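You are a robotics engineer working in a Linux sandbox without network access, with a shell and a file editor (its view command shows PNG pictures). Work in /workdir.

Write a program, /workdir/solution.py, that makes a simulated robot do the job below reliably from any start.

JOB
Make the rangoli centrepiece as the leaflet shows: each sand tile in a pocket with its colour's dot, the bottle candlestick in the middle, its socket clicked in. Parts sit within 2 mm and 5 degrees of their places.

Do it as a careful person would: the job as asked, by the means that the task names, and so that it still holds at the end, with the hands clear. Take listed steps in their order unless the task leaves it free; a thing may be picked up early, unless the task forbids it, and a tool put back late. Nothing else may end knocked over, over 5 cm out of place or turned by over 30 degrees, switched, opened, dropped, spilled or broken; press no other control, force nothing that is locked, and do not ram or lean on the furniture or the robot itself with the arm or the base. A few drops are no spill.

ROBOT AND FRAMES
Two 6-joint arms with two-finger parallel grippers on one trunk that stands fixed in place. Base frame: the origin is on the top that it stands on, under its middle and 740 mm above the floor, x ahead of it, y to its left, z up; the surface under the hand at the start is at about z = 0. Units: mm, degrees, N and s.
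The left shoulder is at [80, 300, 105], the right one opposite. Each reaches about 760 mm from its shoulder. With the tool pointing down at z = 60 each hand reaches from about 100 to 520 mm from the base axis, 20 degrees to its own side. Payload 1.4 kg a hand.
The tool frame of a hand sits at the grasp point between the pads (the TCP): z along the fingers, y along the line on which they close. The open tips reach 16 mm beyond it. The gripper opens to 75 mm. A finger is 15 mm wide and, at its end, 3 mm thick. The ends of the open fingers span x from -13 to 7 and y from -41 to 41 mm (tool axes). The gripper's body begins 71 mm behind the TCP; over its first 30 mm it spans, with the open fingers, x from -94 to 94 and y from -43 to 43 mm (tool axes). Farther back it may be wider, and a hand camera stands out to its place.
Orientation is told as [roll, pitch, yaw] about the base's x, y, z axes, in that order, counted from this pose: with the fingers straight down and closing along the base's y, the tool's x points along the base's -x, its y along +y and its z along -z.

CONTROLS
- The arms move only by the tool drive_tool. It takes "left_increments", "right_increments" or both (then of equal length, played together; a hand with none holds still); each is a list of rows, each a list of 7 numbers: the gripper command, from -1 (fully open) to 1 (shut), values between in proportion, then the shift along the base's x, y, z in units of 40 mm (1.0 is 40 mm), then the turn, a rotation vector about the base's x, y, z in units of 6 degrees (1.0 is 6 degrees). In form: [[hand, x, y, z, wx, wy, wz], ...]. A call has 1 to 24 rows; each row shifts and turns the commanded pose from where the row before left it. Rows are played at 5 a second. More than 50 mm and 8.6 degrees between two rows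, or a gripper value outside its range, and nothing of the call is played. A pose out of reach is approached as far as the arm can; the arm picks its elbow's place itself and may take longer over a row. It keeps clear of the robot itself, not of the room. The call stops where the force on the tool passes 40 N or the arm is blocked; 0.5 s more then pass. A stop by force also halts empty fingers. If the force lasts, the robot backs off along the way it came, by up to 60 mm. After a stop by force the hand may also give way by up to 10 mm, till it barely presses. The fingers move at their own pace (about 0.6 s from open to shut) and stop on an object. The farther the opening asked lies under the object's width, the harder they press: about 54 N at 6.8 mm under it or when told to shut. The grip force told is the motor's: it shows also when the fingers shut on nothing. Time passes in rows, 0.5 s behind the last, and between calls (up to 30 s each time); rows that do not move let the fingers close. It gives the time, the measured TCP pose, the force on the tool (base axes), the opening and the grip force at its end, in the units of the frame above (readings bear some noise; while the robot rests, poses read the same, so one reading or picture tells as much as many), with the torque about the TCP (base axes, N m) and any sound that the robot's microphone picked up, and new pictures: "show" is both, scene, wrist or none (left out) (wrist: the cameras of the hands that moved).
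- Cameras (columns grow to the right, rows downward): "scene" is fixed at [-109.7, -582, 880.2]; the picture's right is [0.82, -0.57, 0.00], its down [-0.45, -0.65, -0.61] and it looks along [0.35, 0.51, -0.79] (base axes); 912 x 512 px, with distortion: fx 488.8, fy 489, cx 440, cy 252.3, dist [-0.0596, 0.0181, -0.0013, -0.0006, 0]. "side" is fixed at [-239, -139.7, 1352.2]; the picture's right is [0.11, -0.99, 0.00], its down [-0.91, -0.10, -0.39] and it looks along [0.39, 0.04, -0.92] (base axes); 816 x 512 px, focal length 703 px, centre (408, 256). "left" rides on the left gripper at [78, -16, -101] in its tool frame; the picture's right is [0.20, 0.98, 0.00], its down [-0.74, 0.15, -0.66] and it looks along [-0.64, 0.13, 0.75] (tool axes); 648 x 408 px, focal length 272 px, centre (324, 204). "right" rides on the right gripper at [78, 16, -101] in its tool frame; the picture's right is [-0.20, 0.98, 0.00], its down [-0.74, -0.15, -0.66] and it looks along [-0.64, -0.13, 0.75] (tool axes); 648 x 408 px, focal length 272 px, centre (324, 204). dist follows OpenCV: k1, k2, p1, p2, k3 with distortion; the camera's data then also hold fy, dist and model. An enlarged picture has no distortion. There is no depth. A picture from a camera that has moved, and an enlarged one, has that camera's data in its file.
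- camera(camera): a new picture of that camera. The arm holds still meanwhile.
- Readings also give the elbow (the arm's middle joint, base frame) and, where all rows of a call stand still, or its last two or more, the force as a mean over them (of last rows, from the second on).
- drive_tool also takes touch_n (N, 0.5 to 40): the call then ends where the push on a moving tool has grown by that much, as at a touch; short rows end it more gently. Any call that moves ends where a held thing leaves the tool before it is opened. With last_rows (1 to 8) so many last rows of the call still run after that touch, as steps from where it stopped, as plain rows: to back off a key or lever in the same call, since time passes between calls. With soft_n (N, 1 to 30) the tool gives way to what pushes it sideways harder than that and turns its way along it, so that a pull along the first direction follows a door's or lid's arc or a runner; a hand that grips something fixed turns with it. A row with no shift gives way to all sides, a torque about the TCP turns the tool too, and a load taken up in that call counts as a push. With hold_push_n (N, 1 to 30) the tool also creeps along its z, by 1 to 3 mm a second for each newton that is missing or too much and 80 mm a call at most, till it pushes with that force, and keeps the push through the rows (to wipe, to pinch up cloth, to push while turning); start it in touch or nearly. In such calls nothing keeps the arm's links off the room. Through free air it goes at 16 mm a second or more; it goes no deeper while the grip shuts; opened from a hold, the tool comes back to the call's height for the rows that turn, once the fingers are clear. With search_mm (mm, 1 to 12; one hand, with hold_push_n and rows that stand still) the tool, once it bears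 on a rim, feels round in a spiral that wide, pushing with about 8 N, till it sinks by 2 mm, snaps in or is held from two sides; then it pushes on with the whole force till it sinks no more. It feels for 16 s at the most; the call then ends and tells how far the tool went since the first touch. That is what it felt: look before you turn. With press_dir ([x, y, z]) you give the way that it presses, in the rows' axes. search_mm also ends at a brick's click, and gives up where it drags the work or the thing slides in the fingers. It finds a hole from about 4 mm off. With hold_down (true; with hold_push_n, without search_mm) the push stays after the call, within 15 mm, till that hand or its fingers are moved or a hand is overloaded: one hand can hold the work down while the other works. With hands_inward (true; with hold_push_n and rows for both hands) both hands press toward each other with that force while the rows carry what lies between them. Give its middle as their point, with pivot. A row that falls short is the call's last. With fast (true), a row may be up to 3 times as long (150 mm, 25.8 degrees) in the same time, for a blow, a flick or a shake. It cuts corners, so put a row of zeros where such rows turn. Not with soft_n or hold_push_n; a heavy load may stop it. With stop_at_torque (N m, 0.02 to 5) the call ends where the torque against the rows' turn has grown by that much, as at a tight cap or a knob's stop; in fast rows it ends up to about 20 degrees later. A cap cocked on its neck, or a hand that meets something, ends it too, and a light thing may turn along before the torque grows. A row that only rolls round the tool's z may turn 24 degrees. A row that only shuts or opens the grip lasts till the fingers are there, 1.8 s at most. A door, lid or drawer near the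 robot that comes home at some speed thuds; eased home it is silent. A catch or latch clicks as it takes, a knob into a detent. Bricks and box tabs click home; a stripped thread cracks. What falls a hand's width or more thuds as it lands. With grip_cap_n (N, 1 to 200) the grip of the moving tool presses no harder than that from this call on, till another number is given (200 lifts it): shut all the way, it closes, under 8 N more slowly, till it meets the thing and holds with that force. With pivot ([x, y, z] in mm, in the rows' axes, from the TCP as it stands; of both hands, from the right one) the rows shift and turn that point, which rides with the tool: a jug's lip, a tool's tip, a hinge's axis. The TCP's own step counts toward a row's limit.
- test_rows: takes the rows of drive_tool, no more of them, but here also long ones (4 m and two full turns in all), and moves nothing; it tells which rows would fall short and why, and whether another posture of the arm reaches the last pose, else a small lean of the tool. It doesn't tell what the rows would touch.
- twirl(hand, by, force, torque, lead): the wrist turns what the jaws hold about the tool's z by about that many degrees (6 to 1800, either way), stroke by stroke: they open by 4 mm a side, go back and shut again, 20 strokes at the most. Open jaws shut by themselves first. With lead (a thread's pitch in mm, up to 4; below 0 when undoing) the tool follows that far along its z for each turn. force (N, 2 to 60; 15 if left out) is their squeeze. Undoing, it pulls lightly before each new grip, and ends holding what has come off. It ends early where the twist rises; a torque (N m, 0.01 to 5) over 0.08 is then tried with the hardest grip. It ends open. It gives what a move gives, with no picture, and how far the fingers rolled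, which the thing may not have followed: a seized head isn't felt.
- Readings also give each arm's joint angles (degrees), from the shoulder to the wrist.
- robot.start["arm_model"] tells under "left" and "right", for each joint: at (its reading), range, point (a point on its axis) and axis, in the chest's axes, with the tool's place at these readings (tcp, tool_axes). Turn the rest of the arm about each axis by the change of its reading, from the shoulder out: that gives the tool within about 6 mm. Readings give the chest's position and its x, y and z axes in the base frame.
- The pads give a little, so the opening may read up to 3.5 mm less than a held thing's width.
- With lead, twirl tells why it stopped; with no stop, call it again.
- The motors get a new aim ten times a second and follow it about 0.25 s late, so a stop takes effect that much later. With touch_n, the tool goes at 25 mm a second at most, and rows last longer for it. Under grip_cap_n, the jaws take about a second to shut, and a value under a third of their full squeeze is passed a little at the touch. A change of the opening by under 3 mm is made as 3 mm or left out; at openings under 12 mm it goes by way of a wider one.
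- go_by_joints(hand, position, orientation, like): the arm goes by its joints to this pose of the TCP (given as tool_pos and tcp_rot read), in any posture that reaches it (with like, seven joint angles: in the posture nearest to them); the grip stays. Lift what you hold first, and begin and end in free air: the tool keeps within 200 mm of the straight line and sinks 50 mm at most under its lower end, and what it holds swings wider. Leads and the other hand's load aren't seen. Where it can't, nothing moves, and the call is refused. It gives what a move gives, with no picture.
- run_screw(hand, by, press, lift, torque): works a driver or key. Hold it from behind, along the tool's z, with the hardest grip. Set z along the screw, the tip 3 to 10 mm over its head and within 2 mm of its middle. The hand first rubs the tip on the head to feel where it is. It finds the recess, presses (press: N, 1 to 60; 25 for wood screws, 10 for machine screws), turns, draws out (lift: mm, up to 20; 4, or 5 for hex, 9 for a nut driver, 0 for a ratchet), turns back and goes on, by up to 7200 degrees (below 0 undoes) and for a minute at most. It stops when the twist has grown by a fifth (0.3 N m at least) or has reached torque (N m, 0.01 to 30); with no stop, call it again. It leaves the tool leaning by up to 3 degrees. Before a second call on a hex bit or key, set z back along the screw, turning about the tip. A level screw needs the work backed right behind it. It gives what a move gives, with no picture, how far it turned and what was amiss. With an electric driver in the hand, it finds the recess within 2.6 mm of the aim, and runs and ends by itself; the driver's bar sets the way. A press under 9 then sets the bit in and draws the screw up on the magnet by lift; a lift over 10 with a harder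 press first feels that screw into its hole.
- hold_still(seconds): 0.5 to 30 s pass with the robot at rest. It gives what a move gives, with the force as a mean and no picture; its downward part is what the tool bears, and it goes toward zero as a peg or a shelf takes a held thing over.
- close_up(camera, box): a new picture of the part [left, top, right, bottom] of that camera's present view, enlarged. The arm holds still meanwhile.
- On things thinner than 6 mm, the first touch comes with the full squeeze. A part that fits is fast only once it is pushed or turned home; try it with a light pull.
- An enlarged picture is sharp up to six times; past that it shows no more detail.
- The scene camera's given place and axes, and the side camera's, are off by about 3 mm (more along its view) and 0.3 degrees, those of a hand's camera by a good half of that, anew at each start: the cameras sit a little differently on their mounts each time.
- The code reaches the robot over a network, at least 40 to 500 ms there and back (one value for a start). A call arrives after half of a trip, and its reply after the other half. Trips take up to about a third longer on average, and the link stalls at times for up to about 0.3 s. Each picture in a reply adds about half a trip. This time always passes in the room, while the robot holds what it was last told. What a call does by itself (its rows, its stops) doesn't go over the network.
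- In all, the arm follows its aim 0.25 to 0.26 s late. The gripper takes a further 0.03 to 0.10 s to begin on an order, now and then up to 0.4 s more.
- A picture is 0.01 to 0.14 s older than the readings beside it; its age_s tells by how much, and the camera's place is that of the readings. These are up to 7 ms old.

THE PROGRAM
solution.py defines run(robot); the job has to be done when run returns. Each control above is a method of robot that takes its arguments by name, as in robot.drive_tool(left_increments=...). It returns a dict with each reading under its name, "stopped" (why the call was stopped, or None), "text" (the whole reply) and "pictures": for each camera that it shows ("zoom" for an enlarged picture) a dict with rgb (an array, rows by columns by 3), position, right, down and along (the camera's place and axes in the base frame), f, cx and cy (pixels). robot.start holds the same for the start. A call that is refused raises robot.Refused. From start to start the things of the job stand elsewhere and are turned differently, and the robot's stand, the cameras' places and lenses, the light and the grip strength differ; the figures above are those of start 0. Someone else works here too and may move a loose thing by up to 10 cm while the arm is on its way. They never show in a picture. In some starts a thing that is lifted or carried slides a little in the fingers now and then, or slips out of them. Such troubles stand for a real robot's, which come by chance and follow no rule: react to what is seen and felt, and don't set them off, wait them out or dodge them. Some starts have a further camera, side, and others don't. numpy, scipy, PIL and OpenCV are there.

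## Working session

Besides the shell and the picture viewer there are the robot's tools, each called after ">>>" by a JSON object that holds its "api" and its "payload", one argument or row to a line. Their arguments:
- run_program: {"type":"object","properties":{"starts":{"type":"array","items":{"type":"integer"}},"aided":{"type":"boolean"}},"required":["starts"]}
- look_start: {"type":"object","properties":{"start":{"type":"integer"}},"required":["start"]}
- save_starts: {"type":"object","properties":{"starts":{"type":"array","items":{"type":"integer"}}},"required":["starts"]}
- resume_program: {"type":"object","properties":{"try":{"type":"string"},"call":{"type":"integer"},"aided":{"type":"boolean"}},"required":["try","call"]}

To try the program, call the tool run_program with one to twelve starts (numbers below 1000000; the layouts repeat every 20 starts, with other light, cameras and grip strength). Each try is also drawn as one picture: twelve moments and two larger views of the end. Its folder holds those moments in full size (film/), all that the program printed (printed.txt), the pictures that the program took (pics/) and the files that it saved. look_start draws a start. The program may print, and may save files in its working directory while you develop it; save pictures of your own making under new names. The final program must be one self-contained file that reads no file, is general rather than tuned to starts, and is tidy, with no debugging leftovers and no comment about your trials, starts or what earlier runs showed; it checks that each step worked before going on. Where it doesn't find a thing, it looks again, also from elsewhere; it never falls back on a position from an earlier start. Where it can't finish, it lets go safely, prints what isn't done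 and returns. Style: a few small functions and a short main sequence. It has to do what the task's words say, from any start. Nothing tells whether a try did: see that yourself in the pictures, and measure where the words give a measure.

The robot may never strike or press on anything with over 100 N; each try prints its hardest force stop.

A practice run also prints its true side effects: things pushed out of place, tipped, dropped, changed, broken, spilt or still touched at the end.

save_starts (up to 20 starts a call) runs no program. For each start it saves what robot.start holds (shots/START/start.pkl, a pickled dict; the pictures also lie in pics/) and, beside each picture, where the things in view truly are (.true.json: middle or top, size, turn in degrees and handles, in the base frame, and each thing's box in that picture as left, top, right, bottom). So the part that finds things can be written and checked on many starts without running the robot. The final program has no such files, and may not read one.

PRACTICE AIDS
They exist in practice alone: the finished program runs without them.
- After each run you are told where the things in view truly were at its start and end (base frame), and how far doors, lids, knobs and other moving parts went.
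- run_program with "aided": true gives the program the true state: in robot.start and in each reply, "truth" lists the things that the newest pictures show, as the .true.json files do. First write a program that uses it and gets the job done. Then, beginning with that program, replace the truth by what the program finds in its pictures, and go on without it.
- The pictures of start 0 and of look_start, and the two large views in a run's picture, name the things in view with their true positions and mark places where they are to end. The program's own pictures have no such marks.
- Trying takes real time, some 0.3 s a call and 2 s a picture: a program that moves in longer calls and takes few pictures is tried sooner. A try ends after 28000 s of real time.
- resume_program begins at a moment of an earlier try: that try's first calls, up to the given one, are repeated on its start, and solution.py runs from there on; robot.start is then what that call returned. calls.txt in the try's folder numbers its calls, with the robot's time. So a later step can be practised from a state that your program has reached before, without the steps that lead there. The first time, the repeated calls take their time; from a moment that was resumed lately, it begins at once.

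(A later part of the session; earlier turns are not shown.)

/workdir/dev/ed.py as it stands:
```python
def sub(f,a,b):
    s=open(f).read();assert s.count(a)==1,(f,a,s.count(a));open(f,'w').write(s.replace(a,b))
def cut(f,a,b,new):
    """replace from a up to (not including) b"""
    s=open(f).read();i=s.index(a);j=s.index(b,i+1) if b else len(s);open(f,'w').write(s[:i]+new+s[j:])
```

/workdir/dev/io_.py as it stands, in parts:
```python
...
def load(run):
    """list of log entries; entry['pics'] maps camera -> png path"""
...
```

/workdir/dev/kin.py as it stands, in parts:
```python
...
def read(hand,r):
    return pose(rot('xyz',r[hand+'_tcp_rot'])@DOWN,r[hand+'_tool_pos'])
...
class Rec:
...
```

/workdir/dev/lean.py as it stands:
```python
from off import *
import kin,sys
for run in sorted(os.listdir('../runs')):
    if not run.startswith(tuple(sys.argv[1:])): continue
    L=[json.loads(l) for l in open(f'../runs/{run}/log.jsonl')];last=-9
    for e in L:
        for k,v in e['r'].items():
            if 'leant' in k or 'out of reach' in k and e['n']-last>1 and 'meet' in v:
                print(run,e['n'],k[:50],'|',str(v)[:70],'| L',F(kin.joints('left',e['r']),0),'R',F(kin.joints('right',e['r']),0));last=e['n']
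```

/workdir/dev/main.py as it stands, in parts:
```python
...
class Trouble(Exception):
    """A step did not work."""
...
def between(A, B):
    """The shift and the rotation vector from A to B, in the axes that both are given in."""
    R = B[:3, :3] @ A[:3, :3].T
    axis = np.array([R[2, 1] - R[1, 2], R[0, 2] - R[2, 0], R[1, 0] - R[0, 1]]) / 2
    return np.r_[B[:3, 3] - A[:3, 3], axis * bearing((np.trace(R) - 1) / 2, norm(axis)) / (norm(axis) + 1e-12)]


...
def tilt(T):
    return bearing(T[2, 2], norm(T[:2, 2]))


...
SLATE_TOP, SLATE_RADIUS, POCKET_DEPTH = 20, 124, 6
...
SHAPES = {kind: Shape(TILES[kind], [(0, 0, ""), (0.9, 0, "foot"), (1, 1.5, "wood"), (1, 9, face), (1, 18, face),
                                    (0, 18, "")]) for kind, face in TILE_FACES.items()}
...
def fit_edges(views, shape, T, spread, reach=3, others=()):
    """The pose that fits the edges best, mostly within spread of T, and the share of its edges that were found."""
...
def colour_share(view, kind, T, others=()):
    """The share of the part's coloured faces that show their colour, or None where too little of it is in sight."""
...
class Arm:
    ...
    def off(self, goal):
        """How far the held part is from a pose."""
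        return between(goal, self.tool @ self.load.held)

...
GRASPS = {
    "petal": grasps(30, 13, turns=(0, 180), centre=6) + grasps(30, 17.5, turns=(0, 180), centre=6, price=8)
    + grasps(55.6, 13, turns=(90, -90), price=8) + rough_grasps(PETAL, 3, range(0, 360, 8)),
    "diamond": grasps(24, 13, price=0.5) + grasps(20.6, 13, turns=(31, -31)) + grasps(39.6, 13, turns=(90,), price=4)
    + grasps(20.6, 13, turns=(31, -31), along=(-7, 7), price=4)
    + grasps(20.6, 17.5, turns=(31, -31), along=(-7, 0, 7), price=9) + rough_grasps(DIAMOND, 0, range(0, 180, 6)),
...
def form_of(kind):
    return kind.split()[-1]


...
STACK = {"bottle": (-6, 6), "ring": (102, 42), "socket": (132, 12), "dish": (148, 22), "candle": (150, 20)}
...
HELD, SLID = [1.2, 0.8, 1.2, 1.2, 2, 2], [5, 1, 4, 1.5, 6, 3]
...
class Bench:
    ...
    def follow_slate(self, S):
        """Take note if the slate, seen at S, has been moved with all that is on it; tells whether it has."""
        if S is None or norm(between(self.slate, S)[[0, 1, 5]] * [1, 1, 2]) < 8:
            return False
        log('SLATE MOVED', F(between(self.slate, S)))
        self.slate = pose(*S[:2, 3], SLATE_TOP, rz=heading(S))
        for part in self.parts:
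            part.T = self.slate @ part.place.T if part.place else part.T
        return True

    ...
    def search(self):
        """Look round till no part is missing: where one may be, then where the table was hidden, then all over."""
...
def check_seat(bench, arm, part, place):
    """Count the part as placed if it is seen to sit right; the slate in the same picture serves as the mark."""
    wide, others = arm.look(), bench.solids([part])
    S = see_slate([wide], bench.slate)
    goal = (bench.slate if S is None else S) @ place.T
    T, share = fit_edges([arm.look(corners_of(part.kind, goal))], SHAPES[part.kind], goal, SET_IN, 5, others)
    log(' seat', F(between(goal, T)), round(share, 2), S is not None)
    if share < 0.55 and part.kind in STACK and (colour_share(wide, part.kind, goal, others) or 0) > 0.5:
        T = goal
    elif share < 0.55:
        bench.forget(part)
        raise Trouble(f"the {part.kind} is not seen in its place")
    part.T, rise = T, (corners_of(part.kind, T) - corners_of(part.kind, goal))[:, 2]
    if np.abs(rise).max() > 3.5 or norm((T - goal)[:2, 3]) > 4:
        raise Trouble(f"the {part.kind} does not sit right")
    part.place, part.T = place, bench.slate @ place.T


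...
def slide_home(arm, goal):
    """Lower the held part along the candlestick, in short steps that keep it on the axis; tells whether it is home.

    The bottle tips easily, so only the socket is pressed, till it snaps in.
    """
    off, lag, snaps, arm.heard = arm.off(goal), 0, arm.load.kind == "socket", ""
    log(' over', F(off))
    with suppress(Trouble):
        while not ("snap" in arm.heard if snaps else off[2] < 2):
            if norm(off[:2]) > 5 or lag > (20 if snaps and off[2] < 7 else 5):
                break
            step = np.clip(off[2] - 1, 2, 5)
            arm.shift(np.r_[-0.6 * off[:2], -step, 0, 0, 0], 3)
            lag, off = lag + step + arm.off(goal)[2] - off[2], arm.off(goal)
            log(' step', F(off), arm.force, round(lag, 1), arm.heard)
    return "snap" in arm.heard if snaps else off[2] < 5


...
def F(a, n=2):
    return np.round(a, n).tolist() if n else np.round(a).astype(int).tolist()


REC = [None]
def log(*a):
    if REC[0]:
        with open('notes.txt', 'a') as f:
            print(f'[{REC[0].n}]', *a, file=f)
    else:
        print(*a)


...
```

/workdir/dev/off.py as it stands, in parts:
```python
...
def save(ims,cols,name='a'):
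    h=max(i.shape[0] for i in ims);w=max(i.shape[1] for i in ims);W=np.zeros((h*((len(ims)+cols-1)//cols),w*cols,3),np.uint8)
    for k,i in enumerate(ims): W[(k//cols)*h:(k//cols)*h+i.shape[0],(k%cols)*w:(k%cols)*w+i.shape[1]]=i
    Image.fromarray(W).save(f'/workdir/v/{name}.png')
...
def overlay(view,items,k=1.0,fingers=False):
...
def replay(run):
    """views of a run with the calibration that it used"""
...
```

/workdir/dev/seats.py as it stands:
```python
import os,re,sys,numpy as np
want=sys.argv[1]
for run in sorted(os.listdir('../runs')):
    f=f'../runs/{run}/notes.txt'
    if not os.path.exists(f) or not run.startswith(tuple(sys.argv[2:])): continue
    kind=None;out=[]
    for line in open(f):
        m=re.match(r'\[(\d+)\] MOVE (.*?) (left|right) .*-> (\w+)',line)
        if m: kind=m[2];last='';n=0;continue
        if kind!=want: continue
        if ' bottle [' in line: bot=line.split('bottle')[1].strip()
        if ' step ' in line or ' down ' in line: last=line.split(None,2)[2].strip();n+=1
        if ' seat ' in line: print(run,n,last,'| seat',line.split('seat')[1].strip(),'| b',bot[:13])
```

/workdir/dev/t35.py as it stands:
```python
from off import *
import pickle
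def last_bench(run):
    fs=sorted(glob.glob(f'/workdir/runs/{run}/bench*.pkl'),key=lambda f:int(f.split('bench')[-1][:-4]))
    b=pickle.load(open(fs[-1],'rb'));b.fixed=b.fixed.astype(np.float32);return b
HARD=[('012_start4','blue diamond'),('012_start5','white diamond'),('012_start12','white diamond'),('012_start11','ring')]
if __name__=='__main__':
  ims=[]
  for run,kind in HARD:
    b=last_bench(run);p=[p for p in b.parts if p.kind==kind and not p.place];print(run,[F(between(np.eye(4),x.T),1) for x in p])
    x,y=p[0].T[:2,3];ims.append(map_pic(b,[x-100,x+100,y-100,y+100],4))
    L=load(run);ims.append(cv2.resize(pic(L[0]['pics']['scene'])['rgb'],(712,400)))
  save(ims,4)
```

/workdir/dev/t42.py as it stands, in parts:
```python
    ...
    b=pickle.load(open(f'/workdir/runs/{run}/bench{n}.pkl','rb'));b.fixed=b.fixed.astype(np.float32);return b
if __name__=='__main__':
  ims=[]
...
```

View /workdir/v/a.png

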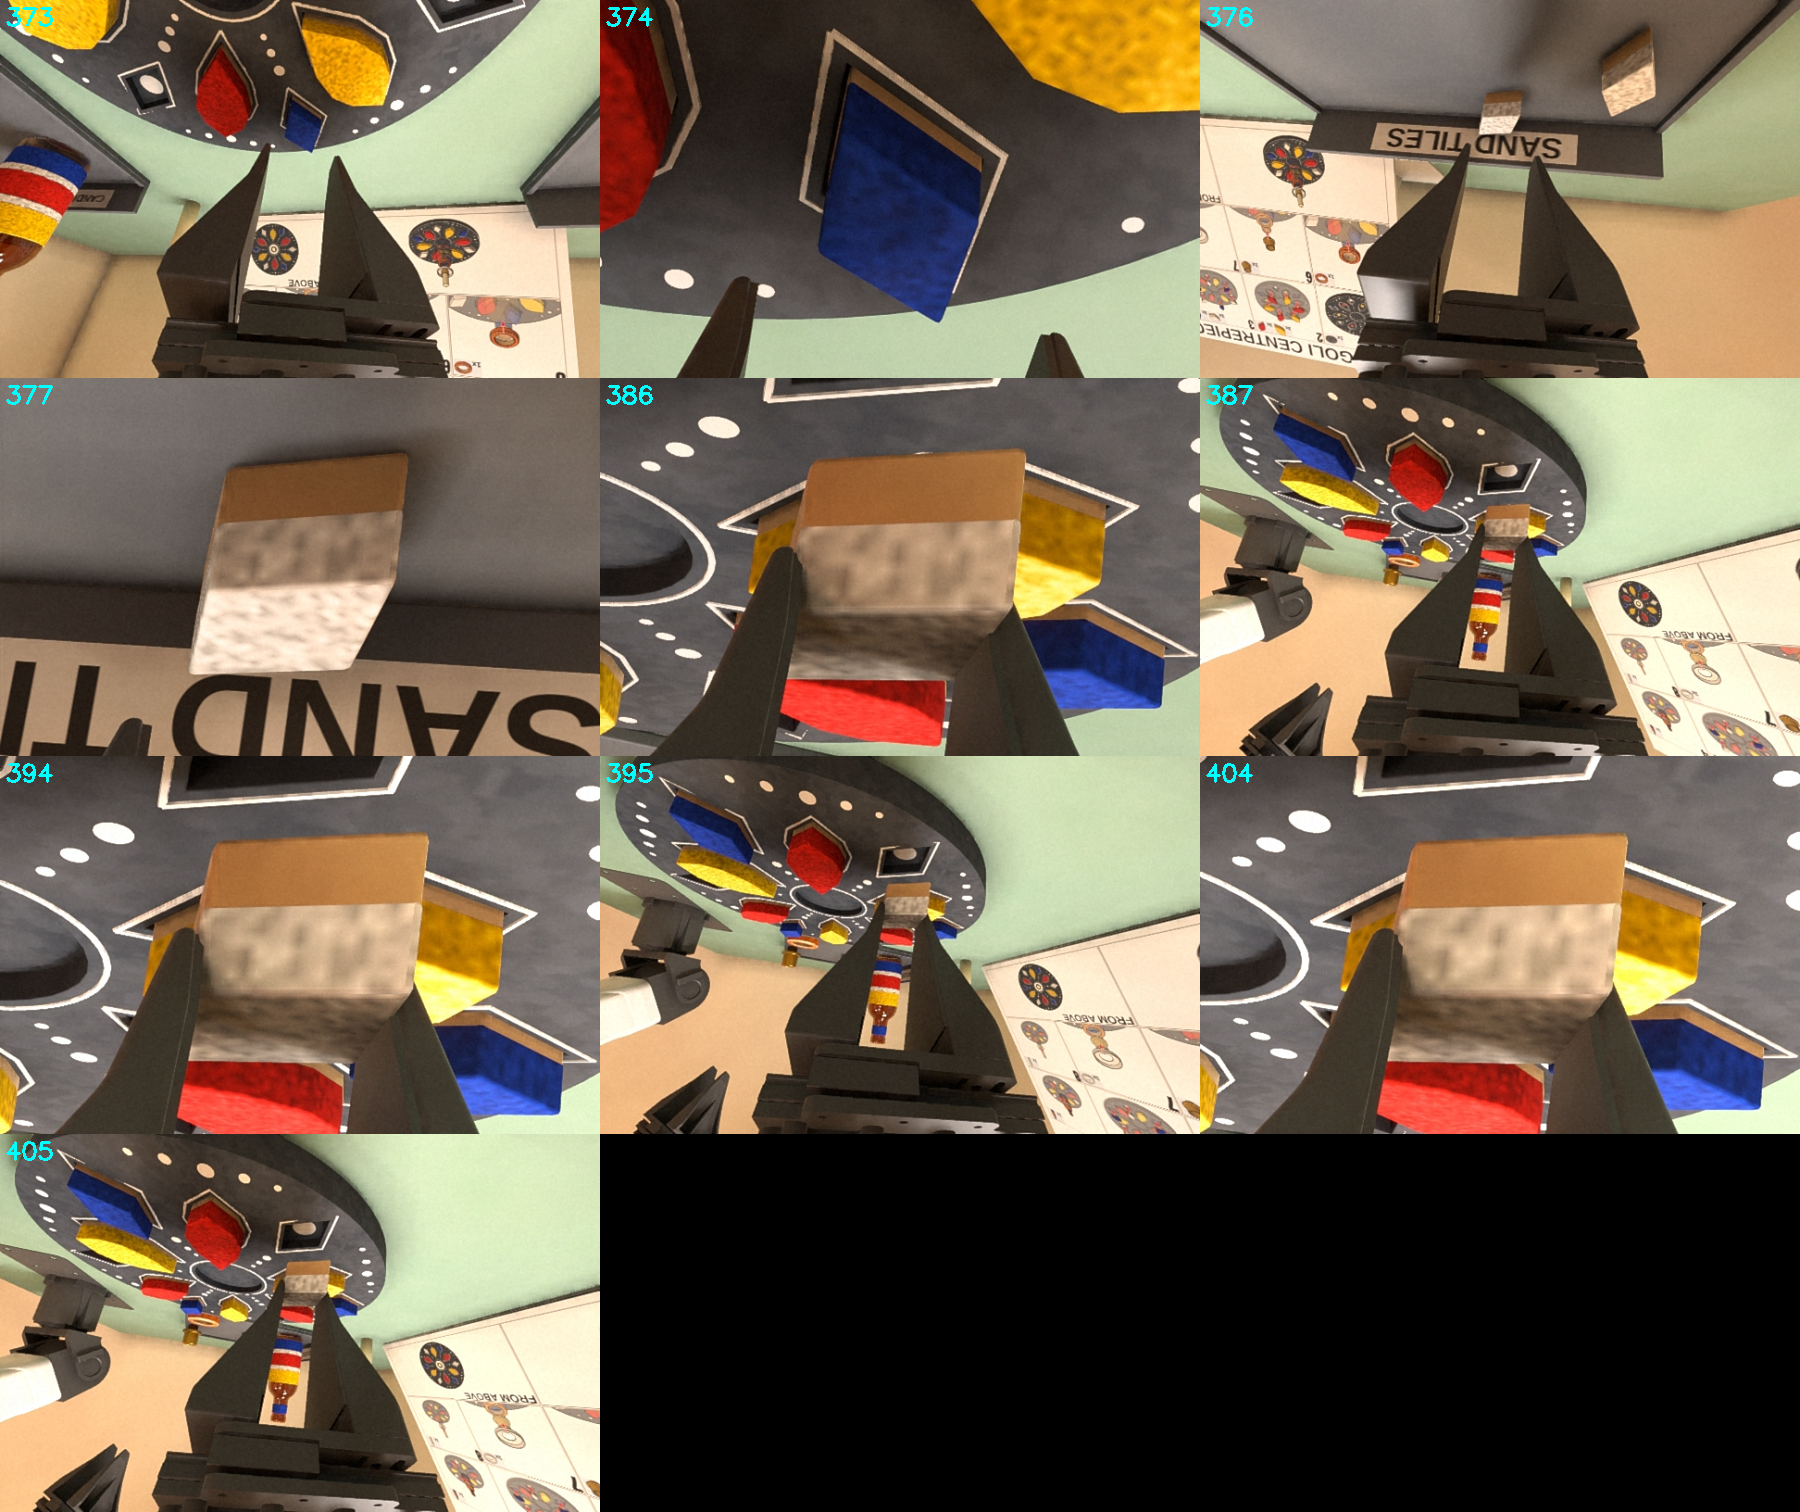

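```bash
cd /workdir/dev; python - <<'E'
from ed import *
f='p7_job.py'
sub(f,'''    The bottle tips easily, so only the socket is pressed, till it snaps in.
    """
    off, lag, snaps, arm.heard = arm.off(goal), 0, arm.load.kind == "socket", ""
    log(' over', F(off))
    with suppress(Trouble):
        while not ("snap" in arm.heard if snaps else off[2] < 2):
            if norm(off[:2]) > 5 or lag > (20 if snaps and off[2] < 7 else 5):
                break
''','''    The bottle tips easily, so only the socket is pressed, till it snaps in, and the ring lightly, which centres it.
    """
    off, lag, snaps, arm.heard = arm.off(goal), 0, arm.load.kind == "socket", ""
    log(' over', F(off))
    with suppress(Trouble):
        while "snap" not in arm.heard and off[2] > {"socket": -9, "ring": -0.5}.get(arm.load.kind, 2):
            if norm(off[:2]) > 5 or lag > (20 if snaps and off[2] < 7 else 4.5):
                break
''')
sub(f,'''    if share < 0.55 and part.kind in STACK and (colour_share(wide, part.kind, goal, others) or 0) > 0.5:
        T = goal
''','''    clicked = part.kind == "socket" and "snap" in arm.heard
    if clicked or share < 0.55 and part.kind in STACK and (colour_share(wide, part.kind, goal, others) or 0) > 0.5:
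        T = goal
''')
sub(f,'''    if np.abs(rise).max() > 3.5 or norm((T - goal)[:2, 3]) > 4:''','''    if np.abs(rise).max() > 3.5 or norm((T - goal)[:2, 3]) > 3 or tilt(inv(goal) @ T) > 4:''')
sub(f,'''        if S is None or norm(between(self.slate, S)[[0, 1, 5]] * [1, 1, 2]) < 8:''','''        if S is None or norm(between(self.slate, S)[[0, 1, 5]] * [1, 1, 2]) < 8 + abs(S[2, 3] - SLATE_TOP):''')
E
python -c "import off"; cat > wrapper_redo.py <<'E'
import os,sys,traceback,time,json,pickle
os.environ['OMP_NUM_THREADS']=os.environ['OPENBLAS_NUM_THREADS']='1'
sys.path.insert(0,'/workdir/dev')
import main
from kin import Rec
from collections import Counter
_cs=main.check_seat;C=Counter()
def check_seat(bench,arm,part,place):
    _cs(bench,arm,part,place)
    C[part.kind]+=1
    if part.kind in('ring','dish','candle','bottle','red petal','white diamond') and C[part.kind]<=2:
        part.place=None
        raise main.Trouble('forced redo '+part.kind)
main.check_seat=check_seat
def run(robot):
    main.REC[0]=robot=Rec(robot)
    try: main.run(robot)
    except Exception:
        main.log(traceback.format_exc());print('CRASH',traceback.format_exc()[-200:])
    main.log('cpu',time.process_time())
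E
cp wrapper_redo.py ../solution.py
```

```text
(no output)
```

>>> {"api": "run_program", "payload": {
  "starts": [2012,2013,2014,2030]
}}

```text
start 2012: the program ran to its end; ended at 1471 s after 930 calls; force stops 0; side effects: none; picture: runs/028_start2012/film.png
truly, at the start (base frame, mm): rangoli slate middle [275.0, -105.0, 10.0], turned -90.0 degrees; red petal tile middle [298.0, 202.0, 15.0], turned -136.0 degrees; yellow petal tile middle [149.0, 3.0, 9.0], turned -108.0 degrees; red petal tile middle [372.0, 223.0, 15.0], turned -99.0 degrees; yellow petal tile middle [237.0, 94.0, 15.0], turned 136.0 degrees; red petal tile middle [303.0, 283.0, 15.0], turned 8.0 degrees; yellow petal tile middle [392.0, 108.0, 15.0], turned -9.0 degrees; blue diamond tile middle [305.0, 99.0, 15.0], turned 30.0 degrees; white diamond tile middle [443.0, 19.0, 9.0], turned 27.0 degrees; blue diamond tile middle [430.0, 174.0, 15.0], turned -52.0 degrees; white diamond tile middle [428.0, 231.0, 15.0], turned -143.0 degrees; blue diamond tile middle [223.0, 163.0, 15.0], turned 131.0 degrees; white diamond tile middle [438.0, 285.0, 15.0], turned -92.0 degrees; striped stubby bottle middle [304.0, -336.0, 81.0], turned -84.0 degrees; orange neck ring middle [435.0, -312.0, 6.0], turned 157.0 degrees; drip dish middle [222.0, -459.0, 12.0], turned 99.0 degrees
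truly, at the end (base frame, mm): rangoli slate middle [275.0, -105.0, 10.0], turned -90.0 degrees; red petal tile middle [345.0, -105.0, 23.0], turned -1.0 degrees; yellow petal tile middle [205.0, -105.0, 23.0], turned 180.0 degrees; red petal tile middle [240.0, -44.0, 23.0], turned 120.0 degrees; yellow petal tile middle [310.0, -45.0, 23.0], turned 60.0 degrees; red petal tile middle [240.0, -166.0, 23.0], turned -120.0 degrees; yellow petal tile middle [310.0, -165.0, 23.0], turned -60.0 degrees; blue diamond tile middle [357.0, -57.0, 23.0], turned 30.0 degrees; white diamond tile middle [193.0, -153.0, 23.0], turned 30.0 degrees; blue diamond tile middle [275.0, -200.0, 23.0], turned -90.0 degrees; white diamond tile middle [358.0, -153.0, 23.0], turned 150.0 degrees; blue diamond tile middle [192.0, -58.0, 23.0], turned 150.0 degrees; white diamond tile middle [275.0, -10.0, 23.0], turned -90.0 degrees; striped stubby bottle middle [275.0, -105.0, 89.0], turned -39.0 degrees; orange neck ring middle [275.0, -105.0, 128.0], turned -159.0 degrees; drip dish middle [275.0, -105.0, 174.0], turned -154.0 degrees
Trouble: forced redo red petal
Trouble: forced redo white diamond
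Trouble: the blue diamond does not go into its place
Trouble: the white diamond does not go into its place
Trouble: forced redo bottle
Trouble: forced redo ring
Trouble: forced redo dish
Trouble: forced redo candle

start 2013: the program ran to its end; ended at 1328 s after 751 calls; force stops 0; side effects: none; picture: runs/028_start2013/film.png
truly, at the start (base frame, mm): rangoli slate middle [300.0, -73.0, 10.0], turned -87.0 degrees; red petal tile middle [257.0, 269.0, 15.0], turned -8.0 degrees; yellow petal tile middle [349.0, 211.0, 15.0], turned 172.0 degrees; red petal tile middle [441.0, 269.0, 15.0], turned 9.0 degrees; yellow petal tile middle [257.0, 153.0, 15.0], turned 176.0 degrees; red petal tile middle [349.0, 327.0, 15.0], turned 9.0 degrees; yellow petal tile middle [441.0, 153.0, 15.0], turned -8.0 degrees; blue diamond tile middle [326.0, 127.0, 15.0], turned 154.0 degrees; white diamond tile middle [257.0, 327.0, 15.0], turned 6.0 degrees; blue diamond tile middle [441.0, 211.0, 15.0], turned 6.0 degrees; white diamond tile middle [190.0, 247.0, 9.0], turned 45.0 degrees; blue diamond tile middle [349.0, 269.0, 15.0], turned 6.0 degrees; white diamond tile middle [441.0, 327.0, 15.0], turned -4.0 degrees; striped stubby bottle middle [385.0, -275.0, 81.0], turned -90.0 degrees; orange neck ring middle [319.0, -254.0, 12.0], turned 174.0 degrees; drip dish middle [241.0, -305.0, 12.0], turned -150.0 degrees
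truly, at the end (base frame, mm): rangoli slate middle [300.0, -73.0, 10.0], turned -87.0 degrees; red petal tile middle [370.0, -69.0, 23.0], turned 3.0 degrees; yellow petal tile middle [231.0, -77.0, 23.0], turned -177.0 degrees; red petal tile middle [262.0, -14.0, 23.0], turned 123.0 degrees; yellow petal tile middle [332.0, -11.0, 23.0], turned 63.0 degrees; red petal tile middle [269.0, -135.0, 23.0], turned -117.0 degrees; yellow petal tile middle [339.0, -132.0, 23.0], turned -57.0 degrees; blue diamond tile middle [306.0, -168.0, 23.0], turned 93.0 degrees; white diamond tile middle [221.0, -125.0, 23.0], turned -146.0 degrees; blue diamond tile middle [380.0, -21.0, 23.0], turned 32.0 degrees; white diamond tile middle [385.0, -116.0, 23.0], turned -27.0 degrees; blue diamond tile middle [216.0, -30.0, 23.0], turned -27.0 degrees; white diamond tile middle [296.0, 22.0, 23.0], turned -87.0 degrees; striped stubby bottle middle [301.0, -73.0, 89.0], turned -40.0 degrees; orange neck ring middle [301.0, -74.0, 128.0], turned 149.0 degrees; drip dish middle [301.0, -74.0, 174.0], turned -72.0 degrees
Trouble: forced redo red petal
Trouble: forced redo white diamond
Trouble: forced redo bottle
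Trouble: forced redo ring
Trouble: forced redo dish
Trouble: forced redo candle

start 2014: the program ran to its end; ended at 1488 s after 837 calls; force stops 0; side effects: none; picture: runs/028_start2014/film.png
truly, at the start (base frame, mm): rangoli slate middle [298.0, -108.0, 10.0], turned 9.0 degrees; red petal tile middle [257.0, 219.0, 15.0], turned -8.0 degrees; yellow petal tile middle [349.0, 161.0, 15.0], turned 172.0 degrees; red petal tile middle [409.0, 279.0, 15.0], turned 9.0 degrees; yellow petal tile middle [228.0, 101.0, 15.0], turned -115.0 degrees; red petal tile middle [322.0, 277.0, 15.0], turned -156.0 degrees; yellow petal tile middle [444.0, 86.0, 15.0], turned 152.0 degrees; blue diamond tile middle [349.0, 103.0, 15.0], turned 3.0 degrees; white diamond tile middle [192.0, 228.0, 9.0], turned -82.0 degrees; blue diamond tile middle [413.0, 188.0, 15.0], turned -133.0 degrees; white diamond tile middle [257.0, 161.0, 15.0], turned 3.0 degrees; blue diamond tile middle [326.0, 226.0, 15.0], turned -179.0 degrees; white diamond tile middle [518.0, 201.0, 9.0], turned 68.0 degrees; striped stubby bottle middle [355.0, -351.0, 81.0], turned -88.0 degrees; orange neck ring middle [307.0, -482.0, 12.0], turned -23.0 degrees; drip dish middle [211.0, -447.0, 12.0], turned -134.0 degrees
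truly, at the end (base frame, mm): rangoli slate middle [298.0, -108.0, 10.0], turned 9.0 degrees; red petal tile middle [287.0, -38.0, 23.0], turned 98.0 degrees; yellow petal tile middle [233.0, -83.0, 23.0], turned 160.0 degrees; red petal tile middle [244.0, -151.0, 23.0], turned -141.0 degrees; yellow petal tile middle [309.0, -176.0, 23.0], turned -81.0 degrees; red petal tile middle [363.0, -132.0, 23.0], turned -21.0 degrees; yellow petal tile middle [353.0, -63.0, 23.0], turned 39.0 degrees; blue diamond tile middle [392.0, -93.0, 23.0], turned 9.0 degrees; white diamond tile middle [205.0, -123.0, 23.0], turned -171.0 degrees; blue diamond tile middle [265.0, -197.0, 23.0], turned -111.0 degrees; white diamond tile middle [332.0, -19.0, 23.0], turned 68.0 degrees; blue diamond tile middle [238.0, -33.0, 23.0], turned 130.0 degrees; white diamond tile middle [358.0, -182.0, 23.0], turned -50.0 degrees; striped stubby bottle middle [298.0, -107.0, 89.0], turned -36.0 degrees; orange neck ring middle [298.0, -107.0, 128.0], turned 134.0 degrees; drip dish middle [299.0, -107.0, 174.0], turned -97.0 degrees
Trouble: forced redo red petal
Trouble: forced redo red petal
Trouble: forced redo white diamond
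Trouble: the white diamond is not where it was
Trouble: the white diamond is not where it was
Trouble: forced redo bottle
Trouble: forced redo ring
Trouble: forced redo dish
Trouble: forced redo candle

start 2030: the program ran to its end; ended at 1546 s after 961 calls; force stops 0; side effects: none; picture: runs/028_start2030/film.png
truly, at the start (base frame, mm): rangoli slate middle [266.0, -120.0, 10.0], turned 4.0 degrees; red petal tile middle [263.0, 264.0, 15.0], turned -45.0 degrees; yellow petal tile middle [321.0, 169.0, 15.0], turned 19.0 degrees; red petal tile middle [454.0, -6.0, 9.0], turned 34.0 degrees; yellow petal tile middle [257.0, 103.0, 15.0], turned 176.0 degrees; red petal tile middle [349.0, 277.0, 15.0], turned 9.0 degrees; yellow petal tile middle [418.0, 97.0, 15.0], turned 135.0 degrees; blue diamond tile middle [317.0, 93.0, 15.0], turned 102.0 degrees; white diamond tile middle [478.0, 212.0, 15.0], turned 132.0 degrees; blue diamond tile middle [441.0, 161.0, 15.0], turned 6.0 degrees; white diamond tile middle [190.0, 248.0, 9.0], turned 93.0 degrees; blue diamond tile middle [349.0, 219.0, 15.0], turned 6.0 degrees; white diamond tile middle [441.0, 277.0, 15.0], turned -4.0 degrees; striped stubby bottle middle [369.0, -364.0, 81.0], turned -99.0 degrees; orange neck ring middle [222.0, -322.0, 12.0], turned -93.0 degrees; drip dish middle [306.0, -472.0, 12.0], turned 90.0 degrees
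truly, at the end (base frame, mm): rangoli slate middle [266.0, -120.0, 10.0], turned 4.0 degrees; red petal tile middle [262.0, -50.0, 23.0], turned 94.0 degrees; yellow petal tile middle [271.0, -190.0, 23.0], turned -86.0 degrees; red petal tile middle [330.0, -151.0, 23.0], turned -26.0 degrees; yellow petal tile middle [204.0, -89.0, 23.0], turned 154.0 degrees; red petal tile middle [209.0, -159.0, 23.0], turned -146.0 degrees; yellow petal tile middle [325.0, -80.0, 23.0], turned 34.0 degrees; blue diamond tile middle [225.0, -205.0, 23.0], turned 64.0 degrees; white diamond tile middle [308.0, -35.0, 23.0], turned 64.0 degrees; blue diamond tile middle [362.0, -113.0, 23.0], turned 4.0 degrees; white diamond tile middle [320.0, -199.0, 23.0], turned -56.0 degrees; blue diamond tile middle [214.0, -41.0, 23.0], turned -56.0 degrees; white diamond tile middle [172.0, -126.0, 23.0], turned 5.0 degrees; striped stubby bottle middle [267.0, -120.0, 89.0], turned -47.0 degrees; orange neck ring middle [267.0, -120.0, 128.0], turned -144.0 degrees; short candle middle [267.0, -120.0, 206.0], turned 74.0 degrees
Trouble: something has been moved
Trouble: the red petal is not where it was
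Trouble: forced redo red petal
Trouble: forced redo white diamond
Trouble: the white diamond does not go into its place
Trouble: forced redo bottle
Trouble: forced redo ring
Trouble: forced redo dish
Trouble: forced redo candle
Trouble: forced redo candle
```

```bash
cd /workdir/dev; cp wrapper.py ../solution.py; python lean.py 028; python seats.py ring 028; grep -h "MOVE \(ring\|dish\|candle\|bottle\)" ../runs/028_start2012/notes.txt | cut -c1-150; cat > misses.py <<'E'
"""first-attempt misses by grasp pitch"""
import os,re,sys,numpy as np,collections
from off import GRASPS,tilt,form_of
T=collections.defaultdict(lambda:[0,0,0])
for run in sorted(os.listdir('../runs')):
    f=f'../runs/{run}/notes.txt'
    if not os.path.exists(f) or not run.startswith(tuple(sys.argv[1:])): continue
    cur=None
    for line in list(open(f))+['[0] MOVE x left -> aside']:
        m=re.match(r'\[(\d+)\] MOVE (.*?) (left|right) .*-> (\w+)',line)
        if m or 'TROUBLE' in line:
            if cur and cur['n']:
                key=(form_of(cur['kind']),(-28,-20,-10,0,10,20,28,35,45)[cur['i']%9]);T[key][0]+=1;T[key][1]+=cur['n']>1;T[key][2]+='not go' in line
                if cur['n']>1: print(run,cur['line'][:140],'tries',cur['n'],cur['sh'])
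            cur=None
        if m and m[4]=='home':
            cur=dict(kind=m[2],i=int(re.search(r'\] [\d.]+ (\d+) \[',line)[1]),n=0,line=line.strip(),sh=[])
        if cur and ' over ' in line: cur['n']+=1
        if cur and ' held ' in line: cur['sh'].append(float(line.split()[-1]))
for k in sorted(T): print(k,T[k])
E
python misses.py 026 027 028
```

```text
028_start2012 10 [-0.26, -0.12, -0.79, 0.01, 0.08, 0.01] [0.3, 0.3, 0.6] 0.9 | seat [-0.24, -0.89, -0.25, 1.05, 0.85, -0.04] 0.78 True | b [-1.05, -0.7,
028_start2012 10 [-0.26, -0.12, -0.79, 0.01, 0.08, 0.01] [0.3, 0.3, 0.6] 0.9 | seat [-0.04, -1.09, 0.24, 1.04, -0.32, 0.07] 0.96 True | b [-1.05, -0.7,
028_start2012 10 [0.23, -0.46, -1.46, -0.11, -0.22, 0.05] [2.3, 3.0, 3.0] -0.7 | seat [-0.65, -0.09, -0.3, -0.46, -0.16, 0.17] 0.79 True | b [-0.96, -0.5,
028_start2013 12 [-0.33, 0.66, -0.63, 0.62, -0.19, -0.08] [1.0, 0.2, 10.2] 4.7 | seat [0.32, -0.4, -0.17, 1.32, 1.32, -0.04] 0.87 True | b [-0.21, -0.31
028_start2013 12 [-0.33, 0.66, -0.63, 0.62, -0.19, -0.08] [1.0, 0.2, 10.2] 4.7 | seat [0.35, -0.43, 0.27, 1.67, 0.28, -0.14] 0.92 True | b [-0.21, -0.31
028_start2013 11 [0.12, -0.11, -0.63, 0.21, -0.34, 0.07] [0.5, 1.3, 4.8] 2.5 | seat [0.19, -0.14, -0.21, 0.72, 1.1, 0.05] 0.86 True | b [-0.21, -0.12
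028_start2014 11 [-1.05, -0.16, -1.37, -0.24, 0.0, -0.11] [2.3, 2.0, 5.6] 1.3 | seat [-0.38, 0.08, 0.03, 0.41, 1.41, -0.09] 0.76 True | b [-1.0, 0.15, 
028_start2014 11 [-1.05, -0.16, -1.37, -0.24, 0.0, -0.11] [2.3, 2.0, 5.6] 1.3 | seat [-0.22, -0.33, 0.42, -0.26, 0.93, -0.03] 0.87 True | b [-1.0, 0.15, 
028_start2014 10 [0.34, 0.2, -0.61, -0.16, -0.05, 0.06] [1.1, 0.0, 1.9] 0.5 | seat [-0.15, 0.62, -0.19, 0.01, 2.02, -0.06] 0.89 True | b [-0.9, 0.17, 
028_start2030 13 [-0.91, 3.06, -0.64, 1.58, 0.0, 0.03] [1.4, -1.3, 8.1] 5.7 | seat [-0.1, -0.98, 0.06, 0.5, -0.15, 0.08] 0.96 True | b [-0.32, -1.51
028_start2030 13 [-0.91, 3.06, -0.64, 1.58, 0.0, 0.03] [1.4, -1.3, 8.1] 5.7 | seat [-0.39, -0.71, 0.31, 0.81, 0.95, 0.04] 0.93 True | b [-0.32, -1.51
028_start2030 11 [-0.18, 0.07, -0.51, -0.09, -0.36, 0.17] [0.9, 1.8, 8.8] 2.1 | seat [0.03, -0.32, -0.22, 0.36, 0.74, -0.01] 0.87 True | b [-0.09, 0.05,
[637] MOVE bottle right [295, -338, 6] -> home [269, -107, 14] 2.0 4 [-8, -7, 105, 70, -1, -6] [43, 3, 94, 71, -1, 1]
[668] MOVE bottle right [269, -107, 14] -> home [269, -107, 14] 2.2 4 [42, 3, 94, 71, 2, 15] [42, 3, 94, 71, 2, 15]
[695] MOVE ring right [426, -317, 0] -> home [269, -107, 122] 4.0 4 [-2, 24, 98, 45, 0, 0] [43, 2, 97, 68, -1, 1]
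[729] MOVE ring right [269, -107, 122] -> home [269, -107, 122] 2.6 4 [42, 2, 97, 69, 2, 15] [42, 2, 97, 69, 2, 15]
[794] MOVE dish right [210, -461, 6] -> home [269, -107, 168] 4.9 5 [-45, -17, 141, 34, 6, 16] [43, -6, 95, 68, -1, 1]
[825] MOVE dish right [269, -107, 168] -> home [269, -107, 168] 3.2 5 [44, -5, 94, 69, 4, 16] [44, -5, 94, 69, 4, 16]
[851] MOVE candle right [316, -403, 6] -> home [269, -107, 170] 3.6 6 [-22, -14, 131, 33, -3, -5] [42, -10, 89, 70, -2, 1]
[888] MOVE candle right [269, -107, 170] -> home [269, -107, 170] 4.2 6 [45, -9, 88, 71, 7, 16] [45, -9, 88, 71, 7, 16]
026_start1012 [313] MOVE blue diamond right [303, 97, 6] -> home [352, -61, 14] 4.8 13 [59, 46, 59, 62, -1, 3] [41, 25, 92, 51, -4, -17] tries 2 [0.78, 0.83]
026_start1036 [139] MOVE yellow petal left [340, 156, 6] -> home [348, -49, 14] 5.0 13 [-26, 11, 112, 45, -3, -16] [-51, 42, 64, 68, 10, 70] tries 3 [1.0, 0.99, 0.99]
026_start1036 [192] MOVE yellow petal left [431, 97, 6] -> home [347, -170, 14] 5.8 6 [-30, 21, 102, 28, -10, -18] [-58, 51, 51, 47, 1, 3] tries 2 [0.9, 0.86]
026_start1045 [165] MOVE yellow petal left [264, 331, 6] -> home [372, -109, 14] 5.5 5 [5, -12, 137, 52, -21, -80] [-52, 51, 50, 58, 2, 4] tries 2 [0.91, 0.92]
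026_start1045 [357] MOVE white diamond left [518, 196, 0] -> home [255, -94, 14] 18.8 31 [-13, 49, 57, 64, -3, -15] [-64, 40, 69, 61, -2, -6] tries 2 [0.83, 0.85]
026_start1047 [148] MOVE yellow petal right [448, 14, 6] -> home [366, -158, 14] 5.6 5 [39, 50, 54, 66, 16, 44] [22, 11, 112, 44, -11, -38] tries 2 [0.78, 0.78]
026_start1062 [137] MOVE red petal left [450, 268, 6] -> home [404, -115, 14] 5.8 6 [-7, 15, 111, 27, -8, -20] [-49, 48, 58, 47, 9, 9] tries 2 [0.82, 0.81]
026_start1062 [198] MOVE yellow petal left [454, 151, 6] -> home [444, -57, 14] 6.0 6 [-22, 21, 103, 29, -5, -16] [-46, 47, 58, 53, -17, -42] tries 3 [0.79, 0.8, 0.79]
026_start1062 [320] MOVE white diamond left [267, 324, 6] -> home [296, 2, 14] 4.3 21 [1, -1, 128, 54, 1, 23] [-53, 35, 77, 67, 2, 9] tries 2 [0.89, 0.92]
026_start1062 [379] MOVE white diamond left [453, 325, 6] -> home [460, -11, 14] 5.8 23 [5, 22, 100, 43, 13, 32] [-39, 48, 55, 60, -10, -36] tries 2 [0.81, 0.79]
026_start1062 [414] MOVE blue diamond left [453, 210, 6] -> home [452, -106, 14] 6.0 24 [-12, 16, 110, 27, 6, 6] [-45, 55, 43, 54, 11, 15] tries 2 [0.8, 0.83]
026_start1065 [214] MOVE red petal left [456, 305, 6] -> home [407, -47, 14] 7.1 5 [2, 26, 94, 50, 15, 53] [-46, 46, 57, 61, -15, -47] tries 2 [0.79, 0.8]
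026_start1065 [347] MOVE white diamond left [188, 230, 0] -> home [419, -95, 14] 7.7 24 [-45, -35, 151, 54, -28, -71] [-47, 45, 63, 44, 6, 10] tries 4 [0.67, 0.74, 0.79, 0.79]
026_start1065 [406] MOVE white diamond left [516, 197, 0] -> home [254, -94, 14] 18.7 31 [-12, 48, 58, 64, -4, -17] [-64, 39, 69, 61, -2, -6] tries 2 [0.82, 0.83]
026_start1079 [229] MOVE red petal left [381, 247, 7] -> home [384, -12, 14] 5.5 4 [-11, 15, 108, 62, 9, 106] [-41, 44, 62, 68, -7, -38] tries 2 [0.82, 0.81]
026_start22 [139] MOVE yellow petal left [268, 151, 6] -> home [334, -110, 14] 5.7 11 [-29, 17, 110, 63, 5, -28] [-49, 48, 59, 71, 11, -108] tries 2 [0.89, 0.86]
026_start22 [199] MOVE yellow petal left [450, 150, 6] -> home [443, -57, 14] 6.0 6 [-22, 20, 104, 29, -6, -17] [-46, 47, 58, 53, -17, -42] tries 2 [0.8, 0.81]
026_start22 [280] MOVE white diamond left [267, 325, 6] -> home [295, 2, 14] 4.2 21 [1, -1, 128, 54, 1, 24] [-53, 35, 77, 67, 2, 9] tries 2 [0.91, 0.94]
026_start22 [362] MOVE white diamond left [453, 326, 6] -> home [459, -11, 14] 5.8 23 [5, 22, 100, 43, 13, 33] [-39, 48, 56, 60, -10, -36] tries 2 [0.79, 0.84]
026_start22 [397] MOVE blue diamond left [450, 210, 6] -> home [452, -106, 14] 6.0 24 [-12, 15, 111, 26, 5, 5] [-45, 55, 44, 54, 11, 15] tries 3 [0.85, 0.85, 0.85]
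026_start30 [93] MOVE yellow petal left [256, 111, 6] -> home [210, -83, 14] 4.2 12 [-42, 10, 115, 52, 0, -37] [-67, 40, 69, 68, 1, -40] tries 2 [0.95, 0.94]
026_start30 [344] MOVE white diamond left [473, 229, 6] -> home [330, -188, 14] 10.1 16 [-11, 14, 115, 13, 4, 7] [-68, 50, 54, 46, -23, -36] tries 4 [0.64, 0.63, 0.63, 0.64]
026_start30 [524] MOVE ring right [241, -314, 6] -> home [274, -112, 122] 8.0 0 [-22, 20, 118, 72, -11, 21] [15, -8, 119, 68, -27, 101] tries 2 [0.97, 0.98, 0.98]
027_start2000 [95] MOVE yellow petal left [437, 105, 6] -> home [308, -91, 14] 5.2 4 [-28, 38, 74, 57, -3, -15] [-56, 47, 55, 70, -9, -57] tries 2 [0.81, 0.78]
027_start2000 [205] MOVE red petal left [436, 222, 6] -> home [277, -154, 14] 5.5 5 [-13, 20, 102, 38, -8, -18] [-65, 47, 56, 55, -3, -6] tries 2 [0.88, 0.9]
027_start2001 [114] MOVE red petal left [357, 269, 6] -> home [282, -54, 14] 4.7 3 [-3, 20, 103, 59, -1, -11] [-50, 30, 86, 66, -1, -107] tries 2 [0.9, 0.87]
027_start2001 [264] MOVE blue diamond left [357, 211, 6] -> home [249, -18, 14] 4.4 12 [-9, 18, 106, 58, -1, -50] [-59, 34, 80, 68, -1, 4] tries 2 [0.91, 0.91]
027_start2001 [554] MOVE candle right [302, -476, 6] -> home [243, -113, 170] 3.7 6 [-36, -8, 127, 33, -3, -3] [47, -13, 92, 72, 0, 7] tries 2 [0.89, 0.91, 0.94]
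027_start2002 [180] MOVE yellow petal left [451, 153, 6] -> home [443, -57, 14] 6.0 6 [-22, 20, 104, 29, -5, -16] [-46, 47, 58, 53, -17, -42] tries 4 [0.8, 0.77, 0.8, 0.8]
027_start2005 [219] MOVE red petal left [455, 305, 6] -> home [406, -47, 14] 7.0 5 [2, 26, 93, 50, 16, 55] [-46, 46, 57, 61, -15, -47] tries 2 [0.8, 0.82]
027_start2007 [262] MOVE blue diamond left [353, 128, 6] -> home [249, -175, 14] 5.3 23 [-32, 9, 116, 34, -2, -9] [-70, 48, 55, 56, -1, -9] tries 2 [0.83, 0.84]
027_start2007 [367] MOVE bottle right [533, -496, 0] -> home [333, -220, 14] 3.5 6 [-23, 42, 46, 68, 5, 5] [15, -13, 111, 57, 1, -2] tries 2 [0.66, 0.76, 0.78]
027_start2009 [169] MOVE yellow petal left [427, 111, 6] -> home [337, -162, 14] 6.0 6 [-34, 28, 91, 49, -25, -68] [-61, 47, 58, 44, 0, -4] tries 2 [0.81, 0.81]
027_start2010 [294] MOVE blue diamond left [344, 230, 6] -> home [219, -36, 14] 4.2 21 [-17, 17, 106, 54, 0, 7] [-69, 33, 80, 64, 1, 20] tries 2 [0.97, 0.99]
027_start2010 [374] MOVE white diamond left [472, 229, 6] -> home [314, -25, 14] 8.1 16 [-12, 13, 116, 13, 2, 5] [-49, 15, 111, 22, 20, 32] tries 4 [0.74, 0.65, 0.66, 0.67]
027_start30 [462] MOVE white diamond left [473, 229, 6] -> home [273, -149, 14] 10.0 16 [-12, 13, 115, 13, 1, 3] [-72, 35, 79, 37, -25, -41] tries 4 [0.7, 0.64, 0.64, 0.64]
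028_start2012 [387] MOVE white diamond left [429, 226, 6] -> home [350, -156, 14] 9.1 25 [-13, 7, 123, 17, -9, -18] [-55, 39, 76, 31, 6, 2] tries 3 [0.61, 0.65, 0.66]
028_start2012 [440] MOVE blue diamond left [429, 170, 6] -> home [267, -202, 14] 16.2 43 [-17, 8, 123, 15, 3, -2] [-67, 38, 78, 30, -2, -9] tries 4 [0.65, 0.64, 0.64, 0.66]
028_start2012 [545] MOVE white diamond left [439, 279, 6] -> home [270, -12, 14] 20.7 35 [-3, 2, 135, -1, -1, -6] [-67, 12, 116, 32, -38, -63] tries 4 [0.71, 0.68, 0.72, 0.69]
028_start2013 [161] MOVE red petal right [368, -65, 14] -> home [259, -12, 14] 6.2 3 [32, 39, 73, 70, -2, 30] [61, 25, 94, 62, -3, -61] tries 2 [0.93, 0.96]
028_start2013 [283] MOVE white diamond left [247, 329, 6] -> home [291, 25, 14] 4.1 12 [12, -5, 131, 52, -2, -23] [-52, 31, 83, 62, -1, 5] tries 2 [0.89, 0.86]
028_start2013 [597] MOVE dish right [245, -304, 6] -> home [298, -70, 168] 5.5 5 [0, -24, 146, 43, 9, 32] [41, 6, 84, 72, -4, -5] tries 2 [0.65, 0.68, 0.68]
028_start2013 [698] MOVE candle left [298, -70, 170] -> home [298, -70, 170] 4.2 7 [-59, 19, 60, 62, -2, 0] [-59, 19, 60, 62, -2, 0] tries 2 [0.91, 0.9, 0.88]
028_start2014 [116] MOVE red petal left [340, 271, 6] -> home [294, -47, 14] 4.9 12 [-1, 14, 112, 59, -1, -28] [-57, 43, 65, 76, -1, 23] tries 2 [0.99, 0.97]
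028_start2014 [730] MOVE dish right [303, -116, 168] -> home [303, -116, 168] 3.3 5 [39, 0, 90, 70, 4, 15] [39, 0, 90, 70, 4, 15] tries 2 [0.67, 0.65, 0.65]
028_start2030 [243] MOVE yellow petal left [319, 178, 6] -> home [282, -182, 14] 6.4 6 [-34, -3, 130, 33, -22, -49] [-66, 46, 60, 44, 10, 19] tries 2 [0.89, 0.89]
028_start2030 [466] MOVE white diamond left [474, 229, 6] -> home [330, -189, 14] 9.9 16 [-12, 14, 115, 13, 2, 5] [-68, 50, 53, 46, -23, -36] tries 4 [0.62, 0.62, 0.64, 0.62]
028_start2030 [806] MOVE dish right [330, -463, 6] -> home [274, -112, 168] 5.4 5 [-32, 5, 124, 36, 1, -1] [40, -5, 95, 73, 2, 4] tries 2 [0.73, 0.65, 0.65]
('bottle', 10) [12, 0, 0]
('bottle', 20) [18, 0, 0]
('bottle', 28) [2, 1, 0]
('candle', 28) [20, 1, 0]
('candle', 35) [11, 1, 0]
('diamond', -20) [3, 0, 0]
('diamond', -10) [3, 0, 0]
('diamond', 0) [89, 5, 0]
('diamond', 10) [30, 3, 0]
('diamond', 20) [29, 3, 0]
('diamond', 28) [15, 3, 0]
('diamond', 35) [7, 6, 5]
('diamond', 45) [2, 1, 1]
('dish', 20) [24, 3, 0]
('dish', 28) [8, 0, 0]
('petal', -10) [5, 1, 0]
('petal', 0) [89, 4, 0]
('petal', 10) [28, 3, 0]
('petal', 20) [26, 5, 0]
('petal', 28) [18, 7, 0]
('petal', 35) [6, 0, 0]
('ring', -28) [5, 1, 0]
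('ring', 10) [10, 0, 0]
('ring', 20) [16, 0, 0]
('ring', 28) [1, 0, 0]
('socket', 20) [24, 0, 0]
('socket', 28) [4, 0, 0]
```

```bash
cd /workdir/dev; cat t42.py; cat > t60.py <<'E'
from off import *
import re,sys
cases=[('027_start2010',374),('027_start30',462),('028_start2012',387),('028_start2012',440),('028_start2012',545),('026_start30',344)]
ims=[]
def held_cases(run,n0):
    L,V,b=replay(run)
    lines=open(f'../runs/{run}/notes.txt').read().split('\n')
    i=[k for k,l in enumerate(lines) if l.startswith(f'[{n0}] MOVE')][0]
    m=re.match(r'\[(\d+)\] MOVE (.*?) (left|right) .*\] [\d.]+ (\d+) \[',lines[i]);kind=m[2];way=GRASPS[form_of(kind)][int(m[4])]
    for l in lines[i+1:]:
        if 'MOVE' in l: break
        m=re.match(r'\[(\d+)\]  held',l)
        if m:
            v=V[int(m[1])];v.arm.gain=v.arm.cast=[a for a in b.arms if a.hand==v.arm.hand][0].gain
            v.T,v.tool=inv(v.tool)@v.T,np.eye(4);yield kind,way,v,l
if __name__=='__main__':
  for run,n0 in cases:
    for k,(kind,way,v,l) in enumerate(held_cases(run,n0)):
        if k not in(0,): continue
        T0=inv(way.T);T,sh=fit_edges([v],SHAPES[kind],T0,HELD,6)
        print(run,l,'|',F(between(T0,T)),round(sh,2))
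        ims.append(overlay(v,[(SHAPES[kind],T)],1.0))
  save(ims,3)
E
python t60.py
```

```text
from off import *
from t35 import *
import re
def bench_at(run,n):
    b=pickle.load(open(f'/workdir/runs/{run}/bench{n}.pkl','rb'));b.fixed=b.fixed.astype(np.float32);return b
if __name__=='__main__':
  ims=[]
  for run,n in [('017_start4',434),('017_start5',365),('017_start14',376),('017_start12',437),('017_start12',324),('017_start14',413)]:
    L,V,b0=replay(run);b=bench_at(run,n)
    ks=[k for k in V if k>n and V[k].f<300][:1]
    for k in ks: ims.append(overlay(V[k],[s for s in b.solids() if s[0].height<100],1.0))
  save(ims,3)
027_start2010 [386]  held [0.38, -0.16, 0.16, -0.62, 0.1, 0.44] 0.74 | [0.41, -0.26, -0.36, -0.49, 0.08, -0.17] 0.74
027_start30 [478]  held [-0.2, -0.19, -0.43, -1.01, -0.79, -0.69] 0.7 | [0.74, 0.08, 0.3, -1.05, -0.64, -0.68] 0.69
028_start2012 [401]  held [-0.32, 0.42, 0.07, -0.44, -0.98, -0.09] 0.61 | [-0.35, 0.15, 0.23, -0.26, -0.72, -0.08] 0.6
028_start2012 [455]  held [-0.14, 0.18, -0.03, -0.77, -0.63, -0.63] 0.65 | [-0.01, 0.23, -0.04, -0.68, -0.98, -0.71] 0.65
028_start2012 [559]  held [0.56, -0.58, -1.12, 0.18, -0.53, -0.53] 0.71 | [0.64, -0.83, -1.14, 0.19, -0.47, -0.5] 0.72
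026_start30 [356]  held [0.13, 0.44, -0.01, -0.33, -0.39, -0.49] 0.64 | [0.75, 0.33, 0.34, -0.27, -0.43, -0.28] 0.64
```

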